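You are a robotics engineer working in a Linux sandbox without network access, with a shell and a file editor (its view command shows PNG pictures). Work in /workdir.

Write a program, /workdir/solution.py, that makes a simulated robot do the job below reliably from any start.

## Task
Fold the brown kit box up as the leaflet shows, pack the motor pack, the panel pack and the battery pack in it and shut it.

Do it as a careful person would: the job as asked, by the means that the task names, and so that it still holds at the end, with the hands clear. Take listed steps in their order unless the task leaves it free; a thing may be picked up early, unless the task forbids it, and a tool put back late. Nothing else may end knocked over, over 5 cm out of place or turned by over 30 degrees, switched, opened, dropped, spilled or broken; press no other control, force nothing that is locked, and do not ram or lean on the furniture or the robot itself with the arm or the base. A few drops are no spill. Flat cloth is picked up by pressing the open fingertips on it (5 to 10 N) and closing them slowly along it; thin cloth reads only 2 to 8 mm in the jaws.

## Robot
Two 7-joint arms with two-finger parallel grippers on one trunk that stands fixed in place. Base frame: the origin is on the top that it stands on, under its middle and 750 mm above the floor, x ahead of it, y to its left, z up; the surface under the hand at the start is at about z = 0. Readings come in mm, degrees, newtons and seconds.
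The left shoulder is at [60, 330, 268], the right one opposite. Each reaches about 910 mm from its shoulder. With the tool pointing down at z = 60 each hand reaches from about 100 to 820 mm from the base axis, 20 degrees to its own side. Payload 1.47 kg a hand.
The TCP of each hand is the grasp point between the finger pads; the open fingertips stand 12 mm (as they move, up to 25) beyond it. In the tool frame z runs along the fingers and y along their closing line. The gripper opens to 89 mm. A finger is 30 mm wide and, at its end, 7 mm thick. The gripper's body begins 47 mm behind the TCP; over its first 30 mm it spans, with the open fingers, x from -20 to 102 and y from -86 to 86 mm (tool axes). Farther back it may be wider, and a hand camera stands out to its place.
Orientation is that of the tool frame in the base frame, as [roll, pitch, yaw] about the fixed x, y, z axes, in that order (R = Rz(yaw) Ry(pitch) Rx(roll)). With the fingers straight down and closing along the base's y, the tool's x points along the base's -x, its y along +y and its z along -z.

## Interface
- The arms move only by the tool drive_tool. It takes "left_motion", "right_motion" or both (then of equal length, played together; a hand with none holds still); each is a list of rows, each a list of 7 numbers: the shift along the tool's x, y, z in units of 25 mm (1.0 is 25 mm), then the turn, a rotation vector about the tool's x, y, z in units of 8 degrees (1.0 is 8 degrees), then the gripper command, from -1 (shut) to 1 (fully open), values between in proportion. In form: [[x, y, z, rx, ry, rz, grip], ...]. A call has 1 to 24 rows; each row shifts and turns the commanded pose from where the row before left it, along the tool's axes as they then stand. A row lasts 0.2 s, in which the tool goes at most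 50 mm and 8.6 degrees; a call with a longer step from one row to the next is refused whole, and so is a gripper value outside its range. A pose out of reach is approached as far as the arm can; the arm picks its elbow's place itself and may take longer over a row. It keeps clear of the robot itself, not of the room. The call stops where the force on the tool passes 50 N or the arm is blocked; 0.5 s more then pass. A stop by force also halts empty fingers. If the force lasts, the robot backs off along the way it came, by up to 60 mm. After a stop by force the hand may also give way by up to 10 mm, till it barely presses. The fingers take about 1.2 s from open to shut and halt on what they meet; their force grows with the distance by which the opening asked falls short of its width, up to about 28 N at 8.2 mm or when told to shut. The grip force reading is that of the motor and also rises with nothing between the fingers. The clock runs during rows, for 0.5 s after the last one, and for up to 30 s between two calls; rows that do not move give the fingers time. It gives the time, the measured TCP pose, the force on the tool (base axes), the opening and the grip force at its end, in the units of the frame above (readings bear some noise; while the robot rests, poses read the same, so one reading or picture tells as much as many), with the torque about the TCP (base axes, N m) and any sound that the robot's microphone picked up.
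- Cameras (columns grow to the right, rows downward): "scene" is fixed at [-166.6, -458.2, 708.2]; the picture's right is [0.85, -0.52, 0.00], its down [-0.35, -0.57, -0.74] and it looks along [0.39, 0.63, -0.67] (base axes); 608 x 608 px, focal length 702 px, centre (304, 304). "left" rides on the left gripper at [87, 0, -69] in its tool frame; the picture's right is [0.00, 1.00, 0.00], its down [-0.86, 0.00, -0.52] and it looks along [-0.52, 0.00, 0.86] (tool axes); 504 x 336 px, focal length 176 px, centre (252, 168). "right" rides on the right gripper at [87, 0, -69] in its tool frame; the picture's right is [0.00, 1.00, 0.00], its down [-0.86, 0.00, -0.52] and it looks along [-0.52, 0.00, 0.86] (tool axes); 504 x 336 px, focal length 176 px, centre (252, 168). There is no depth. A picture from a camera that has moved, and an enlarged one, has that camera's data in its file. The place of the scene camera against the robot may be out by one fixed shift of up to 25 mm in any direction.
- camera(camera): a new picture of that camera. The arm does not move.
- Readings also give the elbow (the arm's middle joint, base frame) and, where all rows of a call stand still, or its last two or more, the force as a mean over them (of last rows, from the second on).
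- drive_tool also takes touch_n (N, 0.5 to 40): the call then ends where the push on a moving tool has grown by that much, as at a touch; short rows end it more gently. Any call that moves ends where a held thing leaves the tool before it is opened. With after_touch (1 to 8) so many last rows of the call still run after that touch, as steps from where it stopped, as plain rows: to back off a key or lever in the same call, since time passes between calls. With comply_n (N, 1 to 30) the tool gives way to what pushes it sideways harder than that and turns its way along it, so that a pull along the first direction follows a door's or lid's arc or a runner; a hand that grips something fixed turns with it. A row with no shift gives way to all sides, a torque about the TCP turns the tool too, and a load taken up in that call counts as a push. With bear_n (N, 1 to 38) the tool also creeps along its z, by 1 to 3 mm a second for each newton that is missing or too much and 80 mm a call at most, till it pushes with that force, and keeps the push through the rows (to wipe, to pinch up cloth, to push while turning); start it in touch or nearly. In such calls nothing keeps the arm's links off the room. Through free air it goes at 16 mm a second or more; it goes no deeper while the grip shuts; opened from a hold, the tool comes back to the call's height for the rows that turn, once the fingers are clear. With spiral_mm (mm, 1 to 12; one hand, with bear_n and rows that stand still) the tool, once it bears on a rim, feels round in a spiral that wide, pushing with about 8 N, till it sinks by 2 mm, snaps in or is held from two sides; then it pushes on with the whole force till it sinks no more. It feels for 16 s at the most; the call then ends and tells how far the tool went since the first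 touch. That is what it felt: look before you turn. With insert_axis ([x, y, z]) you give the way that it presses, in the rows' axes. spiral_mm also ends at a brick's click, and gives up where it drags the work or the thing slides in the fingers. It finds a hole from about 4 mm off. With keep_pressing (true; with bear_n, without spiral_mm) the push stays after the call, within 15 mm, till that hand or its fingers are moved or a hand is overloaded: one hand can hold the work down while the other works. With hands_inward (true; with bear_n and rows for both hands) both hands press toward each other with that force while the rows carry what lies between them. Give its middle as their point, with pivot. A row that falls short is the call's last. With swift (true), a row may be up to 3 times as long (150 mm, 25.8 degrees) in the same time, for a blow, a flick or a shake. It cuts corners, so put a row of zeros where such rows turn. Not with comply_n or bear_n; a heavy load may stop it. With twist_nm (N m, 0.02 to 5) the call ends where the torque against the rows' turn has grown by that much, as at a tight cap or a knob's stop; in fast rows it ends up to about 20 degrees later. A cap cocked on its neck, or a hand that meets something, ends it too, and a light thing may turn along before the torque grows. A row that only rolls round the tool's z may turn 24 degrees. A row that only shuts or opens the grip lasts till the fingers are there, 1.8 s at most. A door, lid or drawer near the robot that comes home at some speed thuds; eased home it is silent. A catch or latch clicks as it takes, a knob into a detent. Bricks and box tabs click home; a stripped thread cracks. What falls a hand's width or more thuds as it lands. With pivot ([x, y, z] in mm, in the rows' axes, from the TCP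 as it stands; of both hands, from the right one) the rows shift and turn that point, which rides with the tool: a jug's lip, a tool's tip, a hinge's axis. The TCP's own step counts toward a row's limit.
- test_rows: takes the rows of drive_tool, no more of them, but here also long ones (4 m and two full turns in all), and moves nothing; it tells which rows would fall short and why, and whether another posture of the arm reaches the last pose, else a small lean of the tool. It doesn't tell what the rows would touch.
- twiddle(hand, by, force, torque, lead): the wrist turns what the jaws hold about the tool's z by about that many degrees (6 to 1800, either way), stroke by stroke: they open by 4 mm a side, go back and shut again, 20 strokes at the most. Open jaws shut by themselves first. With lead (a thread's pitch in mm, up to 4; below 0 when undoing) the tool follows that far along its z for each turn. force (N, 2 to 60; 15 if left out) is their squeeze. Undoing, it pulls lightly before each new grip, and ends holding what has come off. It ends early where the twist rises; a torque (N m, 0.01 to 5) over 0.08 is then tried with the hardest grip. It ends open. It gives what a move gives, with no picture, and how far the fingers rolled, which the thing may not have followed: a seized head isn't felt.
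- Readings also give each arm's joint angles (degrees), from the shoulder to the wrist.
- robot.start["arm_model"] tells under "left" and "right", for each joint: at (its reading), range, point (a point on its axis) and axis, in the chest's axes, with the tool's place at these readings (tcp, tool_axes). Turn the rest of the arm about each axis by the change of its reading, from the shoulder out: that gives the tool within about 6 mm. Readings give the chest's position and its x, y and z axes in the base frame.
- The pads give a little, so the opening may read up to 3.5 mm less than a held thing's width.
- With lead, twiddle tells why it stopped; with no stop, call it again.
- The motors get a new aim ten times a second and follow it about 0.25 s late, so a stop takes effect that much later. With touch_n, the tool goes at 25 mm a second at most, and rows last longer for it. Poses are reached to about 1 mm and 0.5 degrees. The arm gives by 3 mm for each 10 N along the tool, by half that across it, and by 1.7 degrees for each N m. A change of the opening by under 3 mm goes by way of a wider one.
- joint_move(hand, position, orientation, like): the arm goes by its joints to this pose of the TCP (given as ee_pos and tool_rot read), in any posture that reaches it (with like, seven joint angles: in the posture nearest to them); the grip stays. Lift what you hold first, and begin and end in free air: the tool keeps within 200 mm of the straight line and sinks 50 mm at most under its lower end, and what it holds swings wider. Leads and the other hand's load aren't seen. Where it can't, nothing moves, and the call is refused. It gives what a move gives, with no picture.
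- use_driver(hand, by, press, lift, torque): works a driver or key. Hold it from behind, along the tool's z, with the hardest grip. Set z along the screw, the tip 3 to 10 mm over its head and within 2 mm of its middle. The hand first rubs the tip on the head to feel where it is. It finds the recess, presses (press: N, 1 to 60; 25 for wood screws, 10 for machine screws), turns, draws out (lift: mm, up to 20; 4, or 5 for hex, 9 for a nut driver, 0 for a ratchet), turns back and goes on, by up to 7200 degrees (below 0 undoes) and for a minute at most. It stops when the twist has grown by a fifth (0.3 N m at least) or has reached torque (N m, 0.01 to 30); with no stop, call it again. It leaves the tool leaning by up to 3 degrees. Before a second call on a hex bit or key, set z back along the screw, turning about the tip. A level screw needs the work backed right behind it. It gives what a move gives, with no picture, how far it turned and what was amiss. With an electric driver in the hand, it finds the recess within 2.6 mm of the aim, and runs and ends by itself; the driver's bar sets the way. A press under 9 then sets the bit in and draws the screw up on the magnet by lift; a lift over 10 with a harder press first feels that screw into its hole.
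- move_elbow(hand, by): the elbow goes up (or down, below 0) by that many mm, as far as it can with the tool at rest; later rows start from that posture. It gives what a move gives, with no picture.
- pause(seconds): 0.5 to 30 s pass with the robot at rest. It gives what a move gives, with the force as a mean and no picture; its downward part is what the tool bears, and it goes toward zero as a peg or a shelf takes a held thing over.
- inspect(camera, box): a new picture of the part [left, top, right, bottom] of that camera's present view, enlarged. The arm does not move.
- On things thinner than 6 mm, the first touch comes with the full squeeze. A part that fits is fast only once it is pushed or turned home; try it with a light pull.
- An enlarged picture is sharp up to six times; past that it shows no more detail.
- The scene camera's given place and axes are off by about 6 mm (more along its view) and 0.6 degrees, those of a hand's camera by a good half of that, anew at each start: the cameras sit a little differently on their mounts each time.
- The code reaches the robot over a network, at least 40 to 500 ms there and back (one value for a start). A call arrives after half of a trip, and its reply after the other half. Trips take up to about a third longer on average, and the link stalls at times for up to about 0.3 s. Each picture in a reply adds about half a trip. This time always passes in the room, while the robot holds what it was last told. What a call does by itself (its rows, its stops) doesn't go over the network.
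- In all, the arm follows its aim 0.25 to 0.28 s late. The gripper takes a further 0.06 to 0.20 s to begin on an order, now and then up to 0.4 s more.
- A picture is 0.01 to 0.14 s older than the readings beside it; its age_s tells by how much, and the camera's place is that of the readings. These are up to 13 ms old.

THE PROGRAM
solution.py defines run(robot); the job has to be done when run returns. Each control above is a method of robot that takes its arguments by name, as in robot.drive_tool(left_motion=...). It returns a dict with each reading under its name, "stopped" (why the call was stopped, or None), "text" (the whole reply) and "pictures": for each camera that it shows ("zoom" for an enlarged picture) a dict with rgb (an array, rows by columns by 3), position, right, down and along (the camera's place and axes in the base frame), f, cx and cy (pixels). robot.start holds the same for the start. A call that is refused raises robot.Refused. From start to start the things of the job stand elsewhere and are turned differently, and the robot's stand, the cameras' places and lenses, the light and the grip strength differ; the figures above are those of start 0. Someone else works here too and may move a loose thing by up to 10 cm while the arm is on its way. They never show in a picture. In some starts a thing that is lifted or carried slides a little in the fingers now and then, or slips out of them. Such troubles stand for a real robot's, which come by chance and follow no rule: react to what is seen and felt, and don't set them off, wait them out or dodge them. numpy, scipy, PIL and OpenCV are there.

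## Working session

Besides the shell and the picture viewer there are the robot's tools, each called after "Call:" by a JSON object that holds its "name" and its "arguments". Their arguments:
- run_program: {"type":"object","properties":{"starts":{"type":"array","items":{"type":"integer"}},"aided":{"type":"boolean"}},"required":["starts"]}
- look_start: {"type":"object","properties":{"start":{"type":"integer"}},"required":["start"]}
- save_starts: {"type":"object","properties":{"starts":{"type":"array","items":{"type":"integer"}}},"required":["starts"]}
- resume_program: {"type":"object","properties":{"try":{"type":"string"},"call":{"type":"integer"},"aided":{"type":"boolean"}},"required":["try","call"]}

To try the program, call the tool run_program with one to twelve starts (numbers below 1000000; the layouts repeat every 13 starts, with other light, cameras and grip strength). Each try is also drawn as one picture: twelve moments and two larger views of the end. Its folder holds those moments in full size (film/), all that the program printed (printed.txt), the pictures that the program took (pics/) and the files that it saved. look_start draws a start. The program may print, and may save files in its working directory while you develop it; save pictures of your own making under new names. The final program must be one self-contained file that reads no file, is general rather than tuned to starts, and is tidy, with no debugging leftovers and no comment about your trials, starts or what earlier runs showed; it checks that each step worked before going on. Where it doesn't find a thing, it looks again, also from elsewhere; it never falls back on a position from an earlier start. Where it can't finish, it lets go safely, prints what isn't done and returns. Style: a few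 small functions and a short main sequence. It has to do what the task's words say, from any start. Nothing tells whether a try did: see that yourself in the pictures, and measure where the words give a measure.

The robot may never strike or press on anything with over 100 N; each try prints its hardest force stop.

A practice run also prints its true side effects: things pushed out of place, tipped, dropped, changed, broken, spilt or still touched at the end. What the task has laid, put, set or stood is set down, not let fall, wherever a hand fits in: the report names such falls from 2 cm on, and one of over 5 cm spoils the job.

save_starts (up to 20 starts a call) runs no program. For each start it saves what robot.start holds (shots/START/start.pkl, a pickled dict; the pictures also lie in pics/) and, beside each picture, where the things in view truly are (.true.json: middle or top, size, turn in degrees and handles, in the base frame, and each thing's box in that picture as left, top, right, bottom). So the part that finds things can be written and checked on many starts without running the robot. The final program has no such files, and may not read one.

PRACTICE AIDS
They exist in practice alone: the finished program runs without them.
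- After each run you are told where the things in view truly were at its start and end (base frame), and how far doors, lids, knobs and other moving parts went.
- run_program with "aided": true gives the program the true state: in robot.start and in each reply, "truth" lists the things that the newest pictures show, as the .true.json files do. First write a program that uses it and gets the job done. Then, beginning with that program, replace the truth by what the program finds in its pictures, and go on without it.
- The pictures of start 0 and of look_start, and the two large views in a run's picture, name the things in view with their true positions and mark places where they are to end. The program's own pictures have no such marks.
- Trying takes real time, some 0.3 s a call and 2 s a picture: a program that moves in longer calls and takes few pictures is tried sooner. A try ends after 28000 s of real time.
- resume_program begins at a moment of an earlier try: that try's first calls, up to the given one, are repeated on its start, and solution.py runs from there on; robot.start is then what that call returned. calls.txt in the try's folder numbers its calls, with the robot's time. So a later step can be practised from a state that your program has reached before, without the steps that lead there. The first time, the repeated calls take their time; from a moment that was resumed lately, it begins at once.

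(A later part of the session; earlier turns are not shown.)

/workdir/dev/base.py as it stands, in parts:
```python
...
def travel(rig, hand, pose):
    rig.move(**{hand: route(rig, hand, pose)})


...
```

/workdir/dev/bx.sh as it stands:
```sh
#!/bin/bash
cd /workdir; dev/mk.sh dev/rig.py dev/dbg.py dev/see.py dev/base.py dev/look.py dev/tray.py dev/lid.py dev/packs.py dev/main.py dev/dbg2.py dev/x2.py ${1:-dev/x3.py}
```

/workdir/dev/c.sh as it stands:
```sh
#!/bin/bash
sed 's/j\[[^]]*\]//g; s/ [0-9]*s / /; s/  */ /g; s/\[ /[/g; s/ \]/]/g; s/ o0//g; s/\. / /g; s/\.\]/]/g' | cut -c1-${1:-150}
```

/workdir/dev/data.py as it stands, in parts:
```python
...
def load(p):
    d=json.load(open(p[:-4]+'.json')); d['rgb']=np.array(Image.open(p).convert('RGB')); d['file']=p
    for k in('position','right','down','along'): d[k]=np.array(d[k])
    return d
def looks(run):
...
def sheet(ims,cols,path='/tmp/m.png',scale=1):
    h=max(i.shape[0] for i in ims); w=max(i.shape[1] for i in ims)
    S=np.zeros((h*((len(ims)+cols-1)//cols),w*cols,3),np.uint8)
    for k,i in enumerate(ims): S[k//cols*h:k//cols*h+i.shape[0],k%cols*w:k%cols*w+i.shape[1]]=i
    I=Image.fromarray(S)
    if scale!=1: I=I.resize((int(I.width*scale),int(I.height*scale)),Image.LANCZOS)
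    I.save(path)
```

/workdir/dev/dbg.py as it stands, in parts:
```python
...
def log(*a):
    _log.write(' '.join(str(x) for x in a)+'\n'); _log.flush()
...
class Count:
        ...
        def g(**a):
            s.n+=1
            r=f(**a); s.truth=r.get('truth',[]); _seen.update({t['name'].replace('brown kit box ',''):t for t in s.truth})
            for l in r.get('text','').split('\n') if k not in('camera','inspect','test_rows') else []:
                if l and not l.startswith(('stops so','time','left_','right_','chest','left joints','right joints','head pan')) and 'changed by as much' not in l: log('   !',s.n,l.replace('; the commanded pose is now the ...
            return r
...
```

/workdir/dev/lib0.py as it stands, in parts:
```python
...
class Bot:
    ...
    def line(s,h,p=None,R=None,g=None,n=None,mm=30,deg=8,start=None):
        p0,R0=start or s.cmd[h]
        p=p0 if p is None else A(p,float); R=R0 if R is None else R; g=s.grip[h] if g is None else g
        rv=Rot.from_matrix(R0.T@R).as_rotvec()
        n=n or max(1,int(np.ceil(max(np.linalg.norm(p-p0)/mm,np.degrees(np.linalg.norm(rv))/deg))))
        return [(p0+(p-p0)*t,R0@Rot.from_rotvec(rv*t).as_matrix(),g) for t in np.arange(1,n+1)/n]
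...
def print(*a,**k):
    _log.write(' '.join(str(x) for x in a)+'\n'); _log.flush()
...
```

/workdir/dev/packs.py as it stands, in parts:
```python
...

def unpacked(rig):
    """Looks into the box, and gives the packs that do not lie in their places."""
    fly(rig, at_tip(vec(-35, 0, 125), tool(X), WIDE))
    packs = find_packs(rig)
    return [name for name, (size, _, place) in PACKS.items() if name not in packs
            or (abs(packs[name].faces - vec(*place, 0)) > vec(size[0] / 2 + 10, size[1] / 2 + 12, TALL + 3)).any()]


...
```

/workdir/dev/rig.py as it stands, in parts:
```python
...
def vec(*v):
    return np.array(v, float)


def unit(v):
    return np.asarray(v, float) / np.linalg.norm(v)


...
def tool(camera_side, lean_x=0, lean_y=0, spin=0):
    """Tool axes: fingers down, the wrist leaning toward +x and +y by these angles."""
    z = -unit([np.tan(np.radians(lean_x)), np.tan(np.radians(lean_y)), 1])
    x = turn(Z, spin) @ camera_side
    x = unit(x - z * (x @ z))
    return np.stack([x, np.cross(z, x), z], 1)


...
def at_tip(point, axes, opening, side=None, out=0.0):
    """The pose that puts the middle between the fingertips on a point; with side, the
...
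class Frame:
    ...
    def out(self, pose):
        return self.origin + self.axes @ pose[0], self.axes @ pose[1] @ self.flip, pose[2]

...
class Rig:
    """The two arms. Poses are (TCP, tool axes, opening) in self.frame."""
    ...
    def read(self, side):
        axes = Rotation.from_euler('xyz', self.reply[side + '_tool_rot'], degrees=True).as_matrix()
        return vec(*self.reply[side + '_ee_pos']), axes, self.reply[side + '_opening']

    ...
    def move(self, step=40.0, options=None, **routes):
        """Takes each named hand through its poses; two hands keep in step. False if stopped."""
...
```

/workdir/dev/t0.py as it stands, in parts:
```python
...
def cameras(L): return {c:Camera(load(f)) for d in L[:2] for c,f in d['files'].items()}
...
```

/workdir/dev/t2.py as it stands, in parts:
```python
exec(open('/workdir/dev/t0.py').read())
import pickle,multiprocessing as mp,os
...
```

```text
truly, parts that move: brown kit box left front ear turns from 90 (shut) to 0 (open) degrees: -0 at the start, -24.6 to 144.5 on the way, 89.6 at the end; brown kit box left side turns from 90 (shut) to 0 (open) degrees: 0 at the start, 0 to 146.2 on the way, 89.6 at the end; brown kit box left back ear turns from 90 (shut) to 0 (open) degrees: 0 at the start, -24.6 to 172 on the way, 92.9 at the end; brown kit box left lid wing turns from 90 (shut) to 0 (open) degrees: 0 at the start, 0 to 172 on the way, 90.5 at the end; brown kit box lid turns from 90 (shut) to 0 (open) degrees: 0 at the start, -0.8 to 7.4 on the way, -0.8 at the end; brown kit box lid flap turns from 90 (shut) to 0 (open) degrees: 0 at the start, 0 to 112.7 on the way, 51.1 at the end; brown kit box back wall turns from 90 (shut) to 0 (open) degrees: -0 at the start, -0.3 to 88 on the way, 32.4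 at the end; brown kit box front wall turns from 90 (shut) to 0 (open) degrees: -0 at the start, -0.2 to 90.6 on the way, 89.4 at the end
7
transfer: let fall on purpose
transfer: let fall on purpose
transfer: let fall on purpose
pack_box: the panel pack is not to be gripped
pack_box: the panel pack is not to be gripped
carry: the jaws missed the card
carry: stopped in row 3 (left hand): the force on the tool passed its limit at 50 N (the readings are from after the stop); the commanded pose is now the measured one
carry: the jaws missed the card
transfer: let fall on purpose
transfer: let fall on purpose
pack_box: the battery pack is not to be gripped
transfer: let fall on purpose
pack_box: the battery pack is not to be gripped
Stopped: pack_box did not work. Not done: pack box, shut lid

start 125: the program ran to its end; ended at 1843 s after 1122 calls; force stops 0; side effects: panel pack was dropped, not set down; cell pack was dropped, not set down; panel pack was let fall 7 cm into its place; battery pack was let fall 5 cm into its place; picture: runs/076_start125/film.png
truly, at the start (base frame, mm): brown kit box middle [151.0, -144.0, 2.0], turned -176.0 degrees; motor pack middle [200.0, 269.0, 22.0], turned -178.0 degrees; brown kit box inside top [151.0, -146.0, 3.0], turned -176.0 degrees; panel pack middle [195.0, 191.0, 17.0], turned 173.0 degrees; battery pack middle [191.0, 114.0, 18.0], turned -175.0 degrees; brown kit box left front ear middle [265.0, -40.0, 2.0], turned to -0.0 degrees (shut 90.0, open 0.0); brown kit box left side middle [271.0, -137.0, 2.0], turned to 0.0 degrees (shut 90.0, open 0.0); brown kit box left back ear middle [277.0, -232.0, 2.0], turned to 0.0 degrees (shut 90.0, open 0.0); brown kit box front wall middle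 [145.0, -49.0, 2.0], turned to -0.0 degrees (shut 90.0, open 0.0); brown kit box wall top middle [143.0, -21.0, 2.0], turned to -0.0 degrees (shut 90.0, open 0.0); brown kit box inner wall middle [142.0, 5.0, 2.0], turned to 0.0 degrees (shut 90.0, open 0.0); brown kit box left lid wing middle [273.0, -326.0, 2.0], turned to 0.0 degrees (shut 90.0, open 0.0); brown kit box back wall middle [157.0, -240.0, 2.0], turned to -0.0 degrees (shut 90.0, open 0.0); pack board middle [195.0, 191.0, 4.0], turned 177.0 degrees; brown kit box lid middle [163.0, -330.0, 2.0], turned to 0.0 degrees (shut 90.0, open 0.0)
truly, at the end (base frame, mm): brown kit box middle [197.0, -63.0, 2.0], turned -178.0 degrees; motor pack middle [148.0, -58.0, 17.0], turned -178.0 degrees; brown kit box inside top [197.0, -65.0, 3.0], turned -178.0 degrees; panel pack middle [240.0, -50.0, 12.0], turned 4.0 degrees; battery pack middle [143.0, -21.0, 13.0], turned -178.0 degrees; brown kit box wall top middle [194.0, 5.0, 50.0], turned to 87.5 degrees (shut 90.0, open 0.0); brown kit box inner wall middle [195.0, 1.0, 26.0], turned to 91.7 degrees (shut 90.0, open 0.0); brown kit box front wall middle [194.0, 8.0, 26.0], turned to 89.4 degrees (shut 90.0, open 0.0); brown kit box right side middle [100.0, -67.0, 26.0], turned to 89.1 degrees (shut 90.0, open 0.0); brown kit box right back ear middle [129.0, -133.0, 26.0], turned to 92.7 degrees (shut 90.0, open 0.0); brown kit box right lid wing middle [112.0, -224.0, 84.0], turned to 93.9 degrees (shut 90.0, open 0.0); brown kit box left back ear middle [269.0, -128.0, 26.0], turned to 92.1 degrees (shut 90.0, open 0.0); brown kit box lid middle [203.0, -228.0, 68.0], turned to -0.7 degrees (shut 90.0, open 0.0); brown kit box left side middle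 [293.0, -60.0, 26.0], turned to 89.6 degrees (shut 90.0, open 0.0); brown kit box back wall middle [200.0, -155.0, 16.0], turned to 35.9 degrees (shut 90.0, open 0.0); brown kit box lid flap middle [205.0, -284.0, 126.0], turned to 49.5 degrees (shut 90.0, open 0.0)
truly, parts that move: brown kit box left front ear turns from 90 (shut) to 0 (open) degrees: -0 at the start, -26.7 to 149.2 on the way, 89.6 at the end; brown kit box left side turns from 90 (shut) to 0 (open) degrees: 0 at the start, 0 to 146.9 on the way, 89.6 at the end; brown kit box left back ear turns from 90 (shut) to 0 (open) degrees: 0 at the start, -26.7 to 172 on the way, 92.1 at the end; brown kit box front wall turns from 90 (shut) to 0 (open) degrees: -0 at the start, -0.2 to 90.6 on the way, 89.4 at the end; brown kit box wall top turns from 90 (shut) to 0 (open) degrees: -0 at the start, -1.3 to 94.6 on the way, 87.5 at the end; brown kit box inner wall turns from 90 (shut) to 0 (open) degrees: 0 at the start, 0 to 109.3 on the way, 91.7 at the end; brown kit box left lid wing turns from 90 (shut) to 0 (open) degrees: 0 at the start, 0 to 172 on the way, 95.1 at the end; brown kit box back wall turns from 90 (shut) to 0 (open) degrees: -0 at the start, -0.6 to 90.6 on the way, 35.9 at the end
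8
transfer: let fall on purpose
transfer: the fingers landed on something
transfer: the fingers landed on something
transfer: the fingers landed on something
transfer: let fall on purpose
pack_box: the motor pack is not to be gripped
transfer: the fingers landed on something
transfer: the fingers landed on something
transfer: the fingers landed on something
transfer: the fingers landed on something
pack_box: the motor pack is not to be gripped
transfer: the fingers landed on something
transfer: the fingers landed on something
transfer: the fingers landed on something
transfer: the fingers landed on something
transfer: let fall on purpose
transfer: let fall on purpose
transfer: let fall on purpose
pack_box: the battery pack is not to be gripped
pack_box: the battery pack is not to be gripped
Stopped: pack_box did not work. Not done: pack box, shut lid

start 126: the program ran to its end; ended at 1276 s after 755 calls; force stops 1, the hardest at 50 N; side effects: motor pack was dropped, not set down; motor pack was let fall 6 cm into its place; panel pack was let fall 4 cm into its place; picture: runs/076_start126/film.png
truly, at the start (base frame, mm): brown kit box middle [195.0, -161.0, 2.0], turned 161.0 degrees; motor pack middle [211.0, 194.0, 22.0], turned 94.0 degrees; brown kit box inside top [195.0, -163.0, 3.0], turned 161.0 degrees; panel pack middle [133.0, 195.0, 17.0], turned 85.0 degrees; battery pack middle [55.0, 197.0, 18.0], turned 97.0 degrees; brown kit box left front ear middle [341.0, -107.0, 2.0], turned to -0.0 degrees (shut 90.0, open 0.0); brown kit box left side middle [310.0, -200.0, 2.0], turned to 0.0 degrees (shut 90.0, open 0.0); brown kit box wall top middle [234.0, -44.0, 2.0], turned to -0.0 degrees (shut 90.0, open 0.0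); brown kit box front wall middle [226.0, -70.0, 2.0], turned to -0.0 degrees (shut 90.0, open 0.0); brown kit box inner wall middle [243.0, -19.0, 2.0], turned to 0.0 degrees (shut 90.0, open 0.0); brown kit box left back ear middle [279.0, -290.0, 2.0], turned to 0.0 degrees (shut 90.0, open 0.0); pack board middle [133.0, 195.0, 4.0], turned 89.0 degrees; brown kit box back wall middle [165.0, -252.0, 2.0], turned to -0.0 degrees (shut 90.0, open 0.0); brown kit box left lid wing middle [240.0, -376.0, 2.0], turned to 0.0 degrees (shut 90.0, open 0.0); brown kit box right front ear middle [112.0, -31.0, 2.0], turned to -0.0 degrees (shut 90.0, open 0.0)
truly, at the end (base frame, mm): brown kit box middle [184.0, -61.0, 2.0], turned -178.0 degrees; motor pack middle [147.0, -39.0, 17.0], turned -179.0 degrees; brown kit box inside top [184.0, -62.0, 3.0], turned -178.0 degrees; panel pack middle [154.0, -43.0, 40.0], turned -179.0 degrees; battery pack middle [55.0, 197.0, 18.0], turned 97.0 degrees; brown kit box wall top middle [181.0, 8.0, 50.0], turned to 88.2 degrees (shut 90.0, open 0.0); brown kit box inner wall middle [181.0, 4.0, 26.0], turned to 90.9 degrees (shut 90.0, open 0.0); brown kit box front wall middle [181.0, 11.0, 26.0], turned to 89.4 degrees (shut 90.0, open 0.0); brown kit box left back ear middle [256.0, -125.0, 26.0], turned to 93.4 degrees (shut 90.0, open 0.0); brown kit box right back ear middle [116.0, -130.0, 26.0], turned to 91.7 degrees (shut 90.0, open 0.0); brown kit box left side middle [280.0, -57.0, 26.0], turned to 89.6 degrees (shut 90.0, open 0.0); brown kit box lid middle [190.0, -225.0, 69.0], turned to -0.4 degrees (shut 90.0, open 0.0); brown kit box right side middle [87.0, -64.0, 26.0], turned to 89.2 degrees (shut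 90.0, open 0.0); brown kit box left lid wing middle [280.0, -213.0, 85.0], turned to 93.0 degrees (shut 90.0, open 0.0); brown kit box right lid wing middle [99.0, -220.0, 85.0], turned to 94.3 degrees (shut 90.0, open 0.0); brown kit box back wall middle [187.0, -152.0, 16.0], turned to 36.2 degrees (shut 90.0, open 0.0)
truly, parts that move: brown kit box left front ear turns from 90 (shut) to 0 (open) degrees: -0 at the start, -18.5 to 146.6 on the way, 89.6 at the end; brown kit box left side turns from 90 (shut) to 0 (open) degrees: 0 at the start, 0 to 143.8 on the way, 89.6 at the end; brown kit box wall top turns from 90 (shut) to 0 (open) degrees: -0 at the start, -0 to 96.3 on the way, 88.2 at the end; brown kit box front wall turns from 90 (shut) to 0 (open) degrees: -0 at the start, -0.2 to 90.6 on the way, 89.4 at the end; brown kit box inner wall turns from 90 (shut) to 0 (open) degrees: 0 at the start, 0 to 108.8 on the way, 90.9 at the end; brown kit box left back ear turns from 90 (shut) to 0 (open) degrees: 0 at the start, -18.5 to 172 on the way, 93.4 at the end; brown kit box back wall turns from 90 (shut) to 0 (open) degrees: -0 at the start, -0.7 to 88.3 on the way, 36.2 at the end; brown kit box left lid wing turns from 90 (shut) to 0 (open) degrees: 0 at the start, 0 to 172 on the way, 93 at the end
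9
back_wall: stopped in row 1 (left hand): the force on the tool passed its limit at 50 N (the readings are from after the stop); the commanded pose is now the measured one
transfer: let fall on purpose
transfer: let fall on purpose
transfer: let fall on purpose
transfer: let fall on purpose
pack_box: the panel pack is not to be gripped
transfer: the fingers landed on something
pack_box: the panel pack is not to be gripped
pack_box: the motor pack is not to be seen
pack_box: the motor pack is not to be seen
Stopped: pack_box did not work. Not done: pack box, shut lid

start 127: the program ran to its end; ended at 1589 s after 827 calls; force stops 5, the hardest at 50 N; side effects: motor pack was dropped, not set down; motor pack was let fall 8 cm into its place; picture: runs/076_start127/film.png
truly, at the start (base frame, mm): brown kit box middle [73.0, -180.0, 2.0], turned -172.0 degrees; motor pack middle [155.0, 72.0, 22.0], turned -1.0 degrees; panel pack middle [163.0, 150.0, 17.0], turned -10.0 degrees; battery pack middle [171.0, 228.0, 18.0], turned 2.0 degrees; brown kit box left back ear middle [206.0, -257.0, 2.0], turned to 0.0 degrees (shut 90.0, open 0.0); brown kit box left lid wing middle [209.0, -352.0, 2.0], turned to 0.0 degrees (shut 90.0, open 0.0); brown kit box left side middle [192.0, -163.0, 2.0], turned to 0.0 degrees (shut 90.0, open 0.0); pack board middle [163.0, 150.0, 4.0], turned -6.0 degrees; brown kit box left front ear middle [178.0, -66.0, 2.0], turned to -0.0 degrees (shut 90.0, open 0.0); brown kit box back wall middle [87.0, -275.0, 2.0], turned to -0.0 degrees (shut 90.0, open 0.0); brown kit box lid middle [100.0, -365.0, 2.0], turned to 0.0 degrees (shut 90.0, open 0.0)
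truly, at the end (base frame, mm): brown kit box middle [204.0, -57.0, 2.0], turned -177.0 degrees; motor pack middle [187.0, -12.0, 23.0], turned 0.0 degrees; brown kit box inside top [204.0, -59.0, 3.0], turned -177.0 degrees; panel pack middle [165.0, 154.0, 17.0], turned -9.0 degrees; battery pack middle [172.0, 232.0, 18.0], turned 3.0 degrees; brown kit box wall top middle [200.0, 12.0, 50.0], turned to 88.6 degrees (shut 90.0, open 0.0); brown kit box inner wall middle [200.0, 8.0, 26.0], turned to 90.5 degrees (shut 90.0, open 0.0); brown kit box right back ear middle [138.0, -128.0, 26.0], turned to 93.0 degrees (shut 90.0, open 0.0); brown kit box front wall middle [200.0, 15.0, 26.0], turned to 89.4 degrees (shut 90.0, open 0.0); brown kit box right side middle [107.0, -63.0, 26.0], turned to 89.1 degrees (shut 90.0, open 0.0); brown kit box right lid wing middle [123.0, -219.0, 85.0], turned to 95.0 degrees (shut 90.0, open 0.0); brown kit box lid middle [213.0, -222.0, 68.0], turned to -0.8 degrees (shut 90.0, open 0.0); brown kit box left back ear middle [277.0, -119.0, 25.0], turned to 93.2 degrees (shut 90.0, open 0.0); brown kit box back wall middle [209.0, -148.0, 16.0], turned to 36.0 degrees (shut 90.0, open 0.0); brown kit box left side middle [300.0, -51.0, 26.0], turned to 91.0 degrees (shut 90.0, open 0.0); brown kit box left lid wing middle [302.0, -208.0, 85.0], turned to 97.5 degrees (shut 90.0, open 0.0)
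truly, parts that move: brown kit box left back ear turns from 90 (shut) to 0 (open) degrees: 0 at the start, -25.9 to 172 on the way, 93.2 at the end; brown kit box left lid wing turns from 90 (shut) to 0 (open) degrees: 0 at the start, 0 to 172 on the way, 97.5 at the end; brown kit box left side turns from 90 (shut) to 0 (open) degrees: 0 at the start, 0 to 146.4 on the way, 91 at the end; brown kit box left front ear turns from 90 (shut) to 0 (open) degrees: -0 at the start, -25.9 to 146.3 on the way, 89.6 at the end; brown kit box back wall turns from 90 (shut) to 0 (open) degrees: -0 at the start, -2.1 to 89.8 on the way, 36 at the end; brown kit box lid turns from 90 (shut) to 0 (open) degrees: 0 at the start, -0.8 to 9.8 on the way, -0.8 at the end; brown kit box lid flap turns from 90 (shut) to 0 (open) degrees: 0 at the start, 0 to 109.1 on the way, 54.5 at the end; brown kit box front wall turns from 90 (shut) to 0 (open) degrees: -0 at the start, -0.2 to 90.6 on the way, 89.4 at the end
10
transfer: let fall on purpose
transfer: let fall on purpose
pack_box: the motor pack is not to be gripped
pack_box: the motor pack is not to be gripped
pack_box: the motor pack is not to be gripped
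carry: the jaws missed the card
carry: stopped in row 2 (left hand): the force on the tool passed its limit at 50 N (the readings are from after the stop); the commanded pose is now the measured one
carry: stopped in row 2 (left hand): the force on the tool passed its limit at 50 N (the readings are from after the stop); the commanded pose is now the measured one
carry: stopped in row 2 (left hand): the force on the tool passed its limit at 50 N (the readings are from after the stop); the commanded pose is now the measured one
carry: stopped in row 2 (left hand): the force on the tool passed its limit at 50 N (the readings are from after the stop); the commanded pose is now the measured one
carry: stopped in row 2 (left hand): the force on the tool passed its limit at 50 N (the readings are from after the stop); the commanded pose is now the measured one
Stopped: the box does not slide to its place. Not done: pack box, shut lid

start 128: the program ran to its end; ended at 1391 s after 936 calls; force stops 0; side effects: panel pack was dropped, not set down; cell pack was dropped, not set down; panel pack was let fall 8 cm into its place; battery pack was let fall 8 cm into its place; picture: runs/076_start128/film.png
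truly, at the start (base frame, mm): brown kit box middle [158.0, 107.0, 2.0], turned 7.0 degrees; motor pack middle [90.0, -182.0, 22.0], turned -78.0 degrees; brown kit box inside top [157.0, 109.0, 3.0], turned 7.0 degrees; panel pack middle [167.0, -173.0, 17.0], turned -87.0 degrees; battery pack middle [245.0, -163.0, 18.0], turned -75.0 degrees; box leaflet middle [440.0, 1.0, 133.0], turned -84.0 degrees; brown kit box right side middle [277.0, 123.0, 2.0], turned to 0.0 degrees (shut 90.0, open 0.0); brown kit box right front ear middle [290.0, 26.0, 2.0], turned to -0.0 degrees (shut 90.0, open 0.0); brown kit box right back ear middle [265.0, 217.0, 2.0], turned to 0.0 degrees (shut 90.0, open 0.0); brown kit box right lid wing middle [242.0, 309.0, 2.0], turned to 0.0 degrees (shut 90.0, open 0.0); pack board middle [167.0, -173.0, 4.0], turned -83.0 degrees; brown kit box front wall middle [170.0, 12.0, 2.0], turned to -0.0 degrees (shut 90.0, open 0.0); brown kit box wall top middle [173.0, -15.0, 2.0], turned to -0.0 degrees (shut 90.0, open 0.0); brown kit box back wall middle [145.0, 202.0, 2.0], turned to -0.0 degrees (shut 90.0, open 0.0); brown kit box inner wall middle [177.0, -41.0, 2.0], turned to 0.0 degrees (shut 90.0, open 0.0)
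truly, at the end (base frame, mm): brown kit box middle [184.0, 62.0, 2.0], turned -2.0 degrees; motor pack middle [146.0, 30.0, 17.0], turned 172.0 degrees; brown kit box inside top [184.0, 63.0, 3.0], turned -2.0 degrees; panel pack middle [223.0, 53.0, 24.0], turned 178.0 degrees; battery pack middle [234.0, 19.0, 13.0], turned 172.0 degrees; brown kit box wall top middle [181.0, -7.0, 50.0], turned to 87.2 degrees (shut 90.0, open 0.0); brown kit box inner wall middle [182.0, -3.0, 26.0], turned to 91.9 degrees (shut 90.0, open 0.0); brown kit box front wall middle [181.0, -10.0, 26.0], turned to 89.4 degrees (shut 90.0, open 0.0); brown kit box right back ear middle [256.0, 126.0, 26.0], turned to 91.8 degrees (shut 90.0, open 0.0); brown kit box left back ear middle [117.0, 132.0, 26.0], turned to 90.8 degrees (shut 90.0, open 0.0); brown kit box right side middle [280.0, 58.0, 26.0], turned to 89.5 degrees (shut 90.0, open 0.0); brown kit box lid middle [190.0, 225.0, 70.0], turned to -0.6 degrees (shut 90.0, open 0.0); brown kit box left side middle [87.0, 65.0, 26.0], turned to 89.5 degrees (shut 90.0, open 0.0); brown kit box right lid wing middle [280.0, 214.0, 86.0], turned to 93.9 degrees (shut 90.0, open 0.0); brown kit box left lid wing middle [99.0, 220.0, 86.0], turned to 93.6 degrees (shut 90.0, open 0.0); brown kit box back wall middle [187.0, 152.0, 16.0], turned to 36.8 degrees (shut 90.0, open 0.0)
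truly, parts that move: brown kit box right side turns from 90 (shut) to 0 (open) degrees: 0 at the start, 0 to 144 on the way, 89.5 at the end; brown kit box right front ear turns from 90 (shut) to 0 (open) degrees: -0 at the start, -19 to 148.9 on the way, 89.6 at the end; brown kit box right back ear turns from 90 (shut) to 0 (open) degrees: 0 at the start, -18.9 to 172 on the way, 91.8 at the end; brown kit box right lid wing turns from 90 (shut) to 0 (open) degrees: 0 at the start, 0 to 172 on the way, 93.9 at the end; brown kit box front wall turns from 90 (shut) to 0 (open) degrees: -0 at the start, -0.2 to 90.6 on the way, 89.4 at the end; brown kit box wall top turns from 90 (shut) to 0 (open) degrees: -0 at the start, -0.1 to 96.6 on the way, 87.2 at the end; brown kit box back wall turns from 90 (shut) to 0 (open) degrees: -0 at the start, -0.5 to 88.9 on the way, 36.8 at the end; brown kit box inner wall turns from 90 (shut) to 0 (open) degrees: 0 at the start, 0 to 109 on the way, 91.9 at the end
11
pack_box: it is not clear where the motor pack lies
transfer: let fall on purpose
transfer: let fall on purpose
transfer: let fall on purpose
transfer: the fingers landed on something
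transfer: the fingers landed on something
transfer: the fingers landed on something
transfer: let fall on purpose
pack_box: the panel pack is not to be gripped
transfer: let fall on purpose
transfer: let fall on purpose
transfer: the fingers landed on something
transfer: the fingers landed on something
pack_box: the battery pack is not to be gripped
pack_box: the battery pack is not to be seen
Stopped: pack_box did not work. Not done: pack box, shut lid
```

```bash
cd /workdir; cat > /tmp/d.py <<'E'
import re,glob,sys
for d in sorted(glob.glob(f'/workdir/runs/{sys.argv[1]}_start*')):
    L=open(d+'/log.txt').read().split('\n'); out=[]
    for i,l in enumerate(L):
        if l.startswith('DROP'):
            j=next((k for k in range(i,len(L)) if ' spare ' in L[k]),None)
            if j is None: continue
            n=L[j][:3]; m=re.search(n+r' \[([^]]*)\] y(\S+) h(\d+) s(\S+) err\[([^]]*)\] (\S+)( tilt\d+)?',L[j-1]); seq=''
            for l2 in L[j:]:
                if l2.startswith('DROP') or l2.startswith('down'): seq+=' OK'; break
                if l2.startswith('nudge '): seq+='n'
                if 'TROUBLE transfer' in l2: seq+='x'
                if 'TROUBLE pack_box' in l2: seq+='|'
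            out.append(f"  {n} [{' '.join(m[1].split())}] y{m[2]} h{m[3]}{m[7] or ''} s{m[4]} e[{' '.join(m[5].split())}] {seq[:22]}")
    print(d[-3:]); print('\n'.join(out))
E
python3 /tmp/d.py 076
```

```text
117
  mot [33 7 3] y14 h28 s0.97 e[1 -2 0]  OK
  mot [44 11 3] y-8 h28 s0.96 e[0 -1 0]  OK
  pan [-9 -150 0] y25 h18 tilt180 s0.98 e[0 -1 0]  OK
  pan [-25 -29 26] y10 h18 tilt180 s0.89 e[-5 -2 -5] nxnx OK
  bat [-60 26 3] y14 h33 tilt90 s0.86 e[-2 -1 0]  OK
  bat [-40 -14 16] y24 h33 tilt90 s0.84 e[-10 -5 -15]  OK
118
  mot [13 -125 0] y-1 h28 tilt180 s0.98 e[1 1 0]  OK
  mot [30 3 3] y20 h28 tilt180 s0.97 e[1 1 0]  OK
  pan [29 -22 14] y34 h18 tilt21 s0.88 e[-2 0 -3] nn OK
  pan [-42 -50 38] y4 h18 tilt28 s0.80 e[-4 0 -5] nnnnn|nnnnnnnnn|nnxnxn
119
  mot [38 22 3] y29 h28 s0.97 e[2 0 0]  OK
  mot [-1 1 3] y9 h28 s0.97 e[1 -2 0]  OK
  pan [32 -127 12] y176 h18 tilt9 s0.87 e[7 -45 -52]  OK
  pan [-5 -49 55] y35 h18 tilt148 s0.65 e[2 2 11] xx OK
  bat [-13 -48 19] y30 h33 tilt89 s0.81 e[-3 -4 -9] nnnnnnnn|xnxnxnxnx|xn 
120
  mot [24 7 3] y-4 h28 tilt180 s0.96 e[0 1 0]  OK
  mot [6 -118 0] y-26 h40 tilt90 s0.86 e[1 1 0]  OK
  pan [25 -17 3] y-1 h18 s0.98 e[-2 1 0]  OK
  pan [-11 5 3] y-10 h18 tilt52 s0.79 e[-9 -1 -17] nnnnnnn|nnnnnnnnn|nnnn
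121
  mot [47 -20 3] y6 h28 s0.95 e[0 -1 0]  OK
  mot [33 9 3] y48 h28 s0.95 e[-1 0 0]  OK
  pan [38 -18 3] y16 h18 s0.97 e[-4 0 0] n OK
  pan [-4 -33 13] y2 h18 tilt37 s0.76 e[-5 0 -10] nxnxnx|xn OK
  bat [26 -49 3] y0 h33 tilt90 s0.81 e[0 0 0] nnnnnnn|nnnnnnnnn|nnnn
122
  mot [-64 -49 3] y-2 h40 tilt90 s0.88 e[-1 0 0] nnnnnnnn|nnnnnnnnn|nnn
123
  mot [-36 -7 3] y-4 h28 tilt180 s0.97 e[-1 0 0]  OK
  mot [-14 2 3] y-12 h28 s0.97 e[-1 0 0]  OK
  pan [42 -99 0] y-15 h74 tilt90 s0.84 e[9 -1 11] nx OK
  pan [52 -134 1] y18 h18 s0.97 e[1 0 1]  OK
  bat [23 -106 0] y35 h19 s0.87 e[0 -1 0] n OK
  bat [-67 -124 1] y3 h19 tilt180 s0.96 e[1 0 0]  OK
124
  mot [30 4 3] y-14 h28 s0.96 e[-1 1 0]  OK
  mot [-53 -147 8] y-8 h28 tilt180 s0.93 e[3 2 8]  OK
  pan [26 -41 27] y-151 h18 tilt42 s0.78 e[-2 -2 -3] nnnnnnnn|nnnnnnnnn|n O
  pan [38 -146 6] y13 h18 tilt174 s0.96 e[1 1 2]  OK
  bat [-44 -47 43] y-137 h19 tilt24 s0.79 e[-1 -1 0] nnnnnnnn|nnnnn OK
  bat [-41 46 3] y43 h19 tilt175 s0.97 e[-1 0 -2] nnn|
125
  mot [-57 -102 1] y0 h40 tilt90 s0.87 e[0 0 1] nxnxnxn OK
  mot [29 -35 3] y-1 h28 s0.95 e[-1 0 0] nnxnxnxnx|xnxnxnxn OK
  pan [47 -107 0] y8 h52 tilt90 s0.86 e[0 0 0] n OK
  pan [26 13 3] y-20 h18 tilt180 s0.96 e[4 -1 0]  OK
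  bat [-58 -54 23] y7 h19 tilt68 s0.72 e[-3 0 -14] nnnnnnnn|nnnnnnnnn|
126
  mot [-11 4 3] y42 h28 s0.96 e[0 -1 0]  OK
  mot [-39 2 3] y26 h28 s0.97 e[-1 -1 0]  OK
  pan [21 -99 1] y10 h18 tilt55 s0.84 e[-6 3 -16] n OK
  pan [-40 -43 35] y-3 h18 tilt25 s0.80 e[-2 -1 -7] nnnnnn|nnnnnnnxn|||
127
  mot [34 -16 3] y16 h28 s0.95 e[-2 0 0]  OK
  mot [-16 -45 5] y-3 h40 tilt90 s0.87 e[1 0 2] nnnnnnn|nnnnnnnnn|nnnn
128
  mot [48 16 3] y12 h28 s0.91 e[-3 -2 0]  OK
  mot [-10 -69 48] y45 h28 tilt3 s0.82 e[0 -2 -3]  OK
  pan [-7 24 3] y-9 h18 s0.98 e[-1 -1 0] nnxxnxn OK
  bat [66 -219 8] y-74 h19 s0.96 e[0 -2 0]  OK
  bat [-42 -34 19] y2 h33 tilt90 s0.77 e[-8 -1 -12]  OK
  bat [19 9 5] y52 h19 tilt90 s0.81 e[-5 15 -24] xnxnnnn|nn OK
```

```bash
cd /workdir; f(){ sed -n '/^DROP/,$p' runs/076_start$1/log.txt | grep -A$3 -m1 "$2" | grep -v "^  see" | sed 's/ e\[[^]]*\]//; s/\.[0-9]*//g' | dev/c.sh 120; }; f 122 "spare 0" 17; echo; f 121 "battery pack spare 0" 12 | cut -c1-150; echo; sed -n '/^DROP/,$p' runs/076_start125/log.txt | grep -B3 -A2 "landed" | sed -n 1,6p | sed 's/ e\[[^]]*\]//g; s/N\[[^F]*F\[[^F]*//' | dev/c.sh 140;  sed -n '/^DROP/,$p' runs/076_start125/log.txt | grep -B2 -A1 "landed" | sed -n 21,29p | sed 's/ e\[[^]]*\]//g; s/N\[[^F]*F\[[^F]*//' | dev/c.sh 140
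```

```text
motor pack spare 0 room [-0 -15]
nudge [0 25 0] 1
on top F[-63 -48 67] F[0 -1 1] box[1 1 2] -0
nudged F[-62 -22 69] F[0 1 3] box[1 1 2] -0
 packs | mot [-65 -47 3] y-0 h40 s0 err[-3 0 0] 0 tilt90
 packs | mot [-65 -48 3] y-0 h40 s0 err[-3 0 0] 0 tilt90 | pan [-61 -254 12] y83 h18 s0 err[-2 0 4] 1 | bat [-140 -249 8
 packs | mot [-66 -47 5] y-1 h40 s0 err[-4 1 2] -1 tilt90 | pan [-60 -251 16] y82 h18 s0 err[-1 2 8] 0 | bat [-138 -249 
motor pack spare 0 room [-2 -15]
nudge [12 21 0] 1
on top F[-66 -46 67] F[0 0 0] box[2 2 2] -0
nudged F[-53 -25 65] F[0 0 0] box[4 3 2] -0
 packs | mot [-63 -46 3] y-2 h40 s0 err[-3 0 0] -2 tilt90
 packs | mot [-62 -46 3] y-0 h40 s0 err[-2 0 0] 0 tilt90 | pan [-61 -254 12] y83 h18 s0 err[-2 0 4] 1 | bat [-140 -249 8
 packs | mot [-61 -42 11] y172 h40 s0 err[-1 4 8] -8 tilt90 | pan [-58 -248 20] y80 h18 s0 err[1 6 12] -2 | bat [-140 -2
 packs | mot [-62 -46 3] y-0 h40 s0 err[-3 1 0] 0 tilt90 | pan [-60 -253 15] y82 h18 s0 err[-1 1 7] 0 | bat [-140 -250 8
 packs | mot [-64 -46 3] y-0 h40 s0 err[-4 0 0] 0 tilt90 | pan [-58 -248 20] y80 h18 s0 err[1 6 12] -2 | bat [-141 -249 
motor pack spare 0 room [0 -15]
nudge [0 25 0] 1

battery pack spare 0 room [1 -12]
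nudge [-0 35 0] -6
on top F[26 -47 60] F[0 1 1] box[1 0 2] 0
nudged F[27 -13 53] F[1 0 0] box[1 0 2] 0
 packs 
 packs | bat [21 -25 3] y0 h19 s0 err[-6 24 -8] 0 tilt90
 packs | mot [-48 -24 3] y0 h28 s0 err[-3 0 0] 0 | pan [29 -5 3] y-1 h18 s0 err[-2 0 0] -1 | bat [26 -50 3] y-178 h33 s0
 packs | mot [-49 -24 3] y0 h28 s0 err[-4 0 0] 0 | pan [27 -4 3] y-2 h18 s0 err[-4 0 0] -2 | bat [27 -48 3] y-2 h33 s0 e
battery pack spare 0 room [5 -12]
nudge [0 25 0] -5
on top F[26 -49 60] F[0 0 2] box[1 0 2] 0
nudged F[27 -24 59] F[0 0 0] box[1 0 2] 0
 packs | bat [25 -49 3] y4 h33 s0 err[-2 0 0] 4 tilt90

 packs | mot [-64 -113 0] y0 h40 s0.87 err[0 0 0] 0 tilt90 | pan [19 -246 10] y9 h18 s0.97 err[2 1 2] 0
 packs | mot [-61 -113 0] y0 h40 s0.87 err[3 0 0] 0 tilt90 | pan [20 -246 10] y9 h18 s0.97 err[2 1 2] 0
motor pack spare 26 room [25 3]
TROUBLE transfer the fingers landed on something
at F[-62.4 -112.5 64.3] F[-1 0 -1] o54 box[-2 1 2] 0
 see look_round True err[2.2 -0.3] 0.2 moved [0.5 1.4] bw=37/37 lid=0/-0 flap=50/50
 packs | mot [33 -17 3] y-1 h28 s0.96 err[0 0 0] 0 | pan [21 -254 8] y10 h18 s0.99 err[1 -3 0] 0
motor pack spare 26 room [26 4]
TROUBLE transfer the fingers landed on something
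at F[33.5 -17.8 63.3] F[0 0 1] o66 box[2 3 2] 0
--
 packs | mot [29 -16 3] y-1 h28 s0.95 err[-1 0 0] 0 | pan [19 -255 8] y11 h18 s0.99 err[0 -3 0] 0
motor pack spare 26 room [26 5]
TROUBLE transfer the fingers landed on something
at F[29.7 -15.7 63.2] F[1 0 2] o66 box[-2 3 2] -0
```

```bash
cd /workdir; cat > /tmp/a.py <<'E'
exec(open('/workdir/dev/t0.py').read())
L=looks('076_start117'); C=cameras(L); ims=[]
D=[d for d in L if 'unpacked' in d['by'][:3]][:1]+[d for d in L if d['by'][:2]==['look','transfer'] and 'right' in d['files']][:1]
for d in D:
    p=load(list(d['files'].values())[0]); f=p['f']
    cam=vec(87,0,-69); right=vec(0,1,0); down=vec(-.857,0,-.515); along=vec(-.515,0,.857)
    k=5; y,z=np.meshgrid(np.arange(0,100,1/k),np.arange(-60,30,1/k)); P=np.stack([0*y+15,y,z],-1)-cam
    u=(P@right)/(P@along)*f+p['cx']-.5; v=(P@down)/(P@along)*f+p['cy']-.5
    im=cv2.remap(p['rgb'],u.astype('f4'),v.astype('f4'),cv2.INTER_CUBIC); im=(255*(im/255)**.55).astype('u1')
    for a in range(0,100,10): cv2.line(im,(a*k,0),(a*k,450),(255,255,0),1); cv2.putText(im,str(a),(a*k+2,12),0,.4,(255,0,0))
    for a in range(-60,30,10): cv2.line(im,(0,(a+60)*k),(500,(a+60)*k),(255,255,0),1); cv2.putText(im,str(a),(470,(a+60)*k+12),0,.4,(255,0,0))
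    ims.append(im)
sheet(ims,2)
E
python3 /tmp/a.py; cat > /tmp/e.py <<'E'
import re,glob,sys,numpy as np
n=0
for d in sorted(glob.glob(f'/workdir/runs/076_start*')):
    L=open(d+'/log.txt').read().split('\n')
    for i,l in enumerate(L):
        if l.startswith('nudge ') and ' spare ' in L[i-1]:
            nm=L[i-1][:3]; g=lambda s:re.search(nm+r' \[([^]]*)\] y(\S+) h(\d+) s(\S+) err\[([^]]*)\] (\S+)( tilt\d+)?',s); V=lambda s:np.array(s.split(),float)
            a=g(L[i-2]); j=next((k for k in range(i,len(L)) if ' spare ' in L[k]),None)
            if not j or not a or not g(L[j-1]) or not L[i+2].startswith('nudged'): continue
            b=g(L[j-1])
            if a[7] not in(None,' tilt180') or abs(V(a[1])[1])>65: continue
            way=V(re.search(r'\[(.*?)\]',l)[1]); B=[V(re.search(r'box\[(.*?)\]',L[i+k])[1]) for k in(1,2)]
            n+=1
            if n<16: print(d[-3:],nm,V(a[1])[:2],'way',way[:2].round(),'pack',(V(b[1])-V(b[5])-V(a[1])+V(a[5]))[:2],'box',(B[1]-B[0])[:2])
E
python3 /tmp/e.py
```

```text
117 pan [-25. -29.] way [-4. 25.] pack [-3. 18.] box [0. 9.]
117 pan [-26. -21.] way [-3. 15.] pack [-1.  8.] box [0. 0.]
118 mot [-64. -36.] way [ 1. 25.] pack [2. 8.] box [0. 3.]
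118 mot [-64. -28.] way [ 0. 15.] pack [-1.  8.] box [1. 1.]
118 mot [-65. -25.] way [ 0. 15.] pack [0. 8.] box [0. 5.]
118 mot [-65. -23.] way [ 1. 15.] pack [0. 6.] box [0. 2.]
118 mot [-65. -21.] way [ 0. 15.] pack [0. 6.] box [0. 2.]
118 pan [  6. -23.] way [32. 15.] pack [5. 3.] box [3. 2.]
118 pan [  9. -19.] way [32. 15.] pack [5. 5.] box [5. 4.]
118 pan [ 17. -14.] way [32. 15.] pack [7. 5.] box [5. 3.]
118 pan [  9. -21.] way [32. 15.] pack [8. 5.] box [7. 4.]
118 pan [ 11. -20.] way [32. 15.] pack [6. 5.] box [7. 4.]
118 pan [ 10. -20.] way [32. 15.] pack [1. 0.] box [9. 5.]
118 pan [  9. -19.] way [32. 14.] pack [10.  7.] box [10.  6.]
118 pan [ 19. -12.] way [32. 14.] pack [8. 4.] box [7. 4.]
```

View /tmp/m.png

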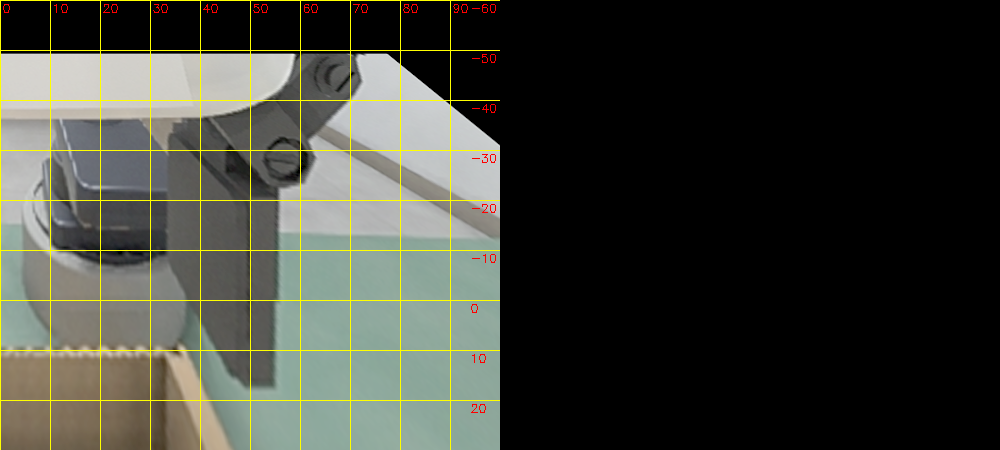

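```bash
cd /workdir; cat > /tmp/e.py <<'E'
import re,glob,sys,numpy as np
for d in sorted(glob.glob(f'/workdir/runs/076_start*')):
    L=open(d+'/log.txt').read().split('\n'); n=0
    for i,l in enumerate(L):
        if 'landed' in l and l.startswith('TROUBLE'):
            j=max(k for k in range(i) if ' spare ' in L[k]); nm=L[j][:3]; a=re.search(nm+r' \[([^]]*)\] y(\S+) h(\d+) s(\S+) err\[([^]]*)\] (\S+)( tilt\d+)?',L[j-1])
            m=re.search(r' F\[([^]]*)\] e\[[^]]*\] F\[([^]]*)\] o(\d+) j\[[^]]*\] [^F]*$',L[i+1]); n+=1
            if n<5: print(d[-3:],nm,a[1].split(),a[2],a[3],a[7] or '',L[j].split('spare')[1],'| F',m[1].split(),'o',m[3],re.search(r'box\[[^]]*\]',L[i+1])[0].replace('  ',' '))
E
python3 /tmp/e.py | tr -d "',"; grep -n "landed" -B6 runs/076_start125/log.txt | grep '!' | head -3; grep -c . runs/076_start125/calls.txt; sed -n '/^DROP/,$p' runs/076_start125/log.txt | grep -m1 -A1 landed | tail -1 | cut -c1-12
```

```text
117 pan [-27 -10 28] 9 18  tilt180  26 room [20.  4.] | F [-26. -9.9 67.5] o 78 box[ 0 10 2]
118 mot [-65 -20 3] -2 28  tilt180  26 room [-3.  1.] | F [-63.5 -20.2 62.6] o 66 box[0 3 2]
118 mot [-64 -17 4] -1 28  tilt180  26 room [-2.  4.] | F [-63.3 -17.2 62.6] o 66 box[0 4 2]
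118 mot [-66 -17 3] -3 28  tilt180  26 room [-4.  4.] | F [-64.6 -16. 62.8] o 66 box[0 3 2]
118 pan [24 -11 3] -3 18   18 room [-13.  -0.] | F [23.5 -10.2 61.8] o 70 box[15 9 2]
119 mot [-51 -22 5] -6 28   18 room [10. -1.] | F [-49.9 -20.9 62.9] o 58 box[-1 1 2]
119 mot [-53 -18 3] -7 28   26 room [8. 2.] | F [-53.1 -18.8 63.] o 66 box[-1 3 2]
119 mot [-51 -16 5] -7 28   26 room [10.  5.] | F [-50. -16.1 62.9] o 66 box[-1 5 2]
119 mot [-52 -17 3] -6 28   26 room [10.  3.] | F [-50.8 -16.6 63.] o 66 box[-1 4 2]
121 pan [16 -9 15] 180 18  tilt25  26 room [-4.  7.] | F [15.9 -7.1 65.6] o 78 box[ 2 11 2]
121 pan [16 -21 11] 1 18  tilt24  12 room [-3. -6.] | F [14.5 -21.1 63.6] o 64 box[1 0 2]
121 pan [15 -19 15] -1 18  tilt24  12 room [-5. -4.] | F [16. -19.5 63.5] o 64 box[1 1 2]
121 pan [16 -20 19] -0 18  tilt24  12 room [-2. -4.] | F [15.7 -18.4 61.5] o 64 box[1 0 2]
125 mot [-61 -113 0] 0 40  tilt90  26 room [25.  3.] | F [-62.4 -112.5 64.3] o 54 box[-2 1 2]
125 mot [-75 -114 2] 0 40  tilt90  26 room [25.  4.] | F [-75.1 -113.1 63.6] o 54 box[-1 0 2]
125 mot [-87 -115 1] 1 40  tilt90  26 room [27.  5.] | F [-85.9 -113.8 63.8] o 54 box[-2 -1 2]
125 mot [29 -17 3] -1 28   26 room [26.  5.] | F [29.2 -15.5 61.4] o 66 box[-1 3 2]
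126 pan [-30 -18 30] 0 18   18 room [19. -3.] | F [-30. -17.2 69.9] o 70 box[ 0 10 2]
128 pan [-1 52 3] -11 18   18 room [0. 1.] | F [0.3 53.5 41.9] o 70 box[ 2 13 2]
128 pan [-4 40 3] -11 18   18 room [3. 1.] | F [-5.2 39.7 41.9] o 70 box[0 1 2]
128 pan [-4 42 3] -9 18   26 room [2. 3.] | F [-1.8 42.7 39.1] o 78 box[1 4 2]
128 bat [19 9 5] 52 19  tilt90  26 room [ 9. 22.] | F [30.5 -36.6 75.2] o 59 box[0 1 2]
1122
at 792s  N[ 
```

```bash
cd /workdir; cat > dev/x3.py <<'E'
def run(robot):
    from PIL import Image
    rig=Rig(robot)
    rig.move(F=[at_tip(vec(400,-250,330),tool(X),54)],N=[at_tip(vec(500,300,330),tool(X),89)])
    p=robot.start['pictures']['scene']; d=vec(230,-170,330)-p['position']
    for k,spin in enumerate((0,90)):
        travel(rig,'F',at_tip(vec(230,-170,330),tool(unit(d*(1,1,0)),spin=-spin),54))
        d2=d+Z*30; u=p['cx']+p['f']*(d2@p['right'])/(d2@p['along']); v=p['cy']+p['f']*(d2@p['down'])/(d2@p['along']); w=p['f']*75/(d2@p['along'])
        r=robot.inspect(camera='scene',box=[int(np.clip(x,0,608)) for x in(u-w,v-w,u+w,v+w)])['pictures']['zoom']
        Image.fromarray(r['rgb']).save(f'z{k}.png')
    # feel the finger's back against the board's edge and a pack
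E
dev/bx.sh
```

```text
(no output)
```

Call:
{"name": "run_program", "arguments": {"starts": [6], "aided": true}}

```text
start 6: the program crashed; ended at 5 s after 1 calls; force stops 0; side effects: none; picture: runs/077_start6/film.png
truly, at the start (base frame, mm): brown kit box middle [120.0, 182.0, 2.0], turned 175.0 degrees; motor pack middle [173.0, 520.0, 22.0], turned 51.0 degrees; brown kit box inside top [120.0, 181.0, 3.0], turned 175.0 degrees; panel pack middle [117.0, 574.0, 17.0], turned 42.0 degrees; battery pack middle [62.0, 629.0, 18.0], turned 54.0 degrees; pack board middle [117.0, 574.0, 4.0], turned 46.0 degrees; yellow t-shirt middle [149.0, 973.0, 36.0]; blue tray middle [55.0, 985.0, 20.0], turned 90.0 degrees; brown kit box left back ear middle [233.0, 78.0, 2.0], turned to 0.0 degrees (shut 90.0, open 0.0); brown kit box left lid wing middle [215.0, -15.0, 2.0], turned to 0.0 degrees (shut 90.0, open 0.0); brown kit box left side middle [241.0, 172.0, 2.0], turned to 0.0 degrees (shut 90.0, open 0.0)
truly, at the end (base frame, mm): brown kit box middle [120.0, 182.0, 2.0], turned 175.0 degrees; motor pack middle [173.0, 520.0, 22.0], turned 51.0 degrees; brown kit box inside top [120.0, 181.0, 3.0], turned 175.0 degrees; panel pack middle [117.0, 574.0, 17.0], turned 42.0 degrees; battery pack middle [62.0, 629.0, 18.0], turned 54.0 degrees; pack board middle [117.0, 574.0, 4.0], turned 46.0 degrees; brown kit box inner wall middle [132.0, 332.0, 2.0], turned to 0.0 degrees (shut 90.0, open 0.0); brown kit box left front ear middle [248.0, 270.0, 2.0], turned to -0.0 degrees (shut 90.0, open 0.0); brown kit box left lid wing middle [215.0, -15.0, 2.0], turned to 0.0 degrees (shut 90.0, open 0.0); brown kit box wall top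 middle [130.0, 305.0, 2.0], turned to -0.0 degrees (shut 90.0, open 0.0); brown kit box front wall middle [128.0, 278.0, 2.0], turned to -0.0 degrees (shut 90.0, open 0.0); brown kit box left back ear middle [233.0, 78.0, 2.0], turned to 0.0 degrees (shut 90.0, open 0.0)
truly, parts that move: brown kit box left back ear turns from 90 (shut) to 0 (open) degrees: 0 at the start, 0 to 0 on the way, 0 at the end; brown kit box left lid wing turns from 90 (shut) to 0 (open) degrees: 0 at the start, 0 to 0 on the way, 0 at the end; brown kit box left side turns from 90 (shut) to 0 (open) degrees: 0 at the start, 0 to 0 on the way, 0 at the end; brown kit box inner wall turns from 90 (shut) to 0 (open) degrees: 0 at the start, 0 to 0 on the way, 0 at the end; brown kit box left front ear turns from 90 (shut) to 0 (open) degrees: -0 at the start, -0 to -0 on the way, -0 at the end; brown kit box wall top turns from 90 (shut) to 0 (open) degrees: -0 at the start, -0 to -0 on the way, -0 at the end; brown kit box front wall turns from 90 (shut) to 0 (open) degrees: -0 at the start, -0 to -0 on the way, -0 at the end
Traceback (most recent call last):
  File "solution.py", line 1396, in run
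    rig.move(F=[at_tip(vec(400,-250,330),tool(X),54)],N=[at_tip(vec(500,300,330),tool(X),89)])
    ~~~~~~~~^^^^^^^^^^^^^^^^^^^^^^^^^^^^^^^^^^^^^^^^^^^^^^^^^^^^^^^^^^^^^^^^^^^^^^^^^^^^^^^^^^
  File "solution.py", line 143, in move
    raise Failed('a pose was out of reach')
<run_path>.Failed: a pose was out of reach
```

```bash
cd /workdir; python3 -c "
from PIL import Image; import glob,numpy as np
I=[np.array(Image.open(f).convert('RGB').resize((500,500))) for f in sorted(glob.glob('runs/077_start6/**/z?.png',recursive=True))]
Image.fromarray((255*(np.hstack(I)/255)**.6).astype('u1')).save('/tmp/m.png')"
```

```text
Traceback (most recent call last):
  File "<string>", line 4, in <module>
    Image.fromarray((255*(np.hstack(I)/255)**.6).astype('u1')).save('/tmp/m.png')
                          ~~~~~~~~~^^^
ValueError: need at least one array to concatenate
```

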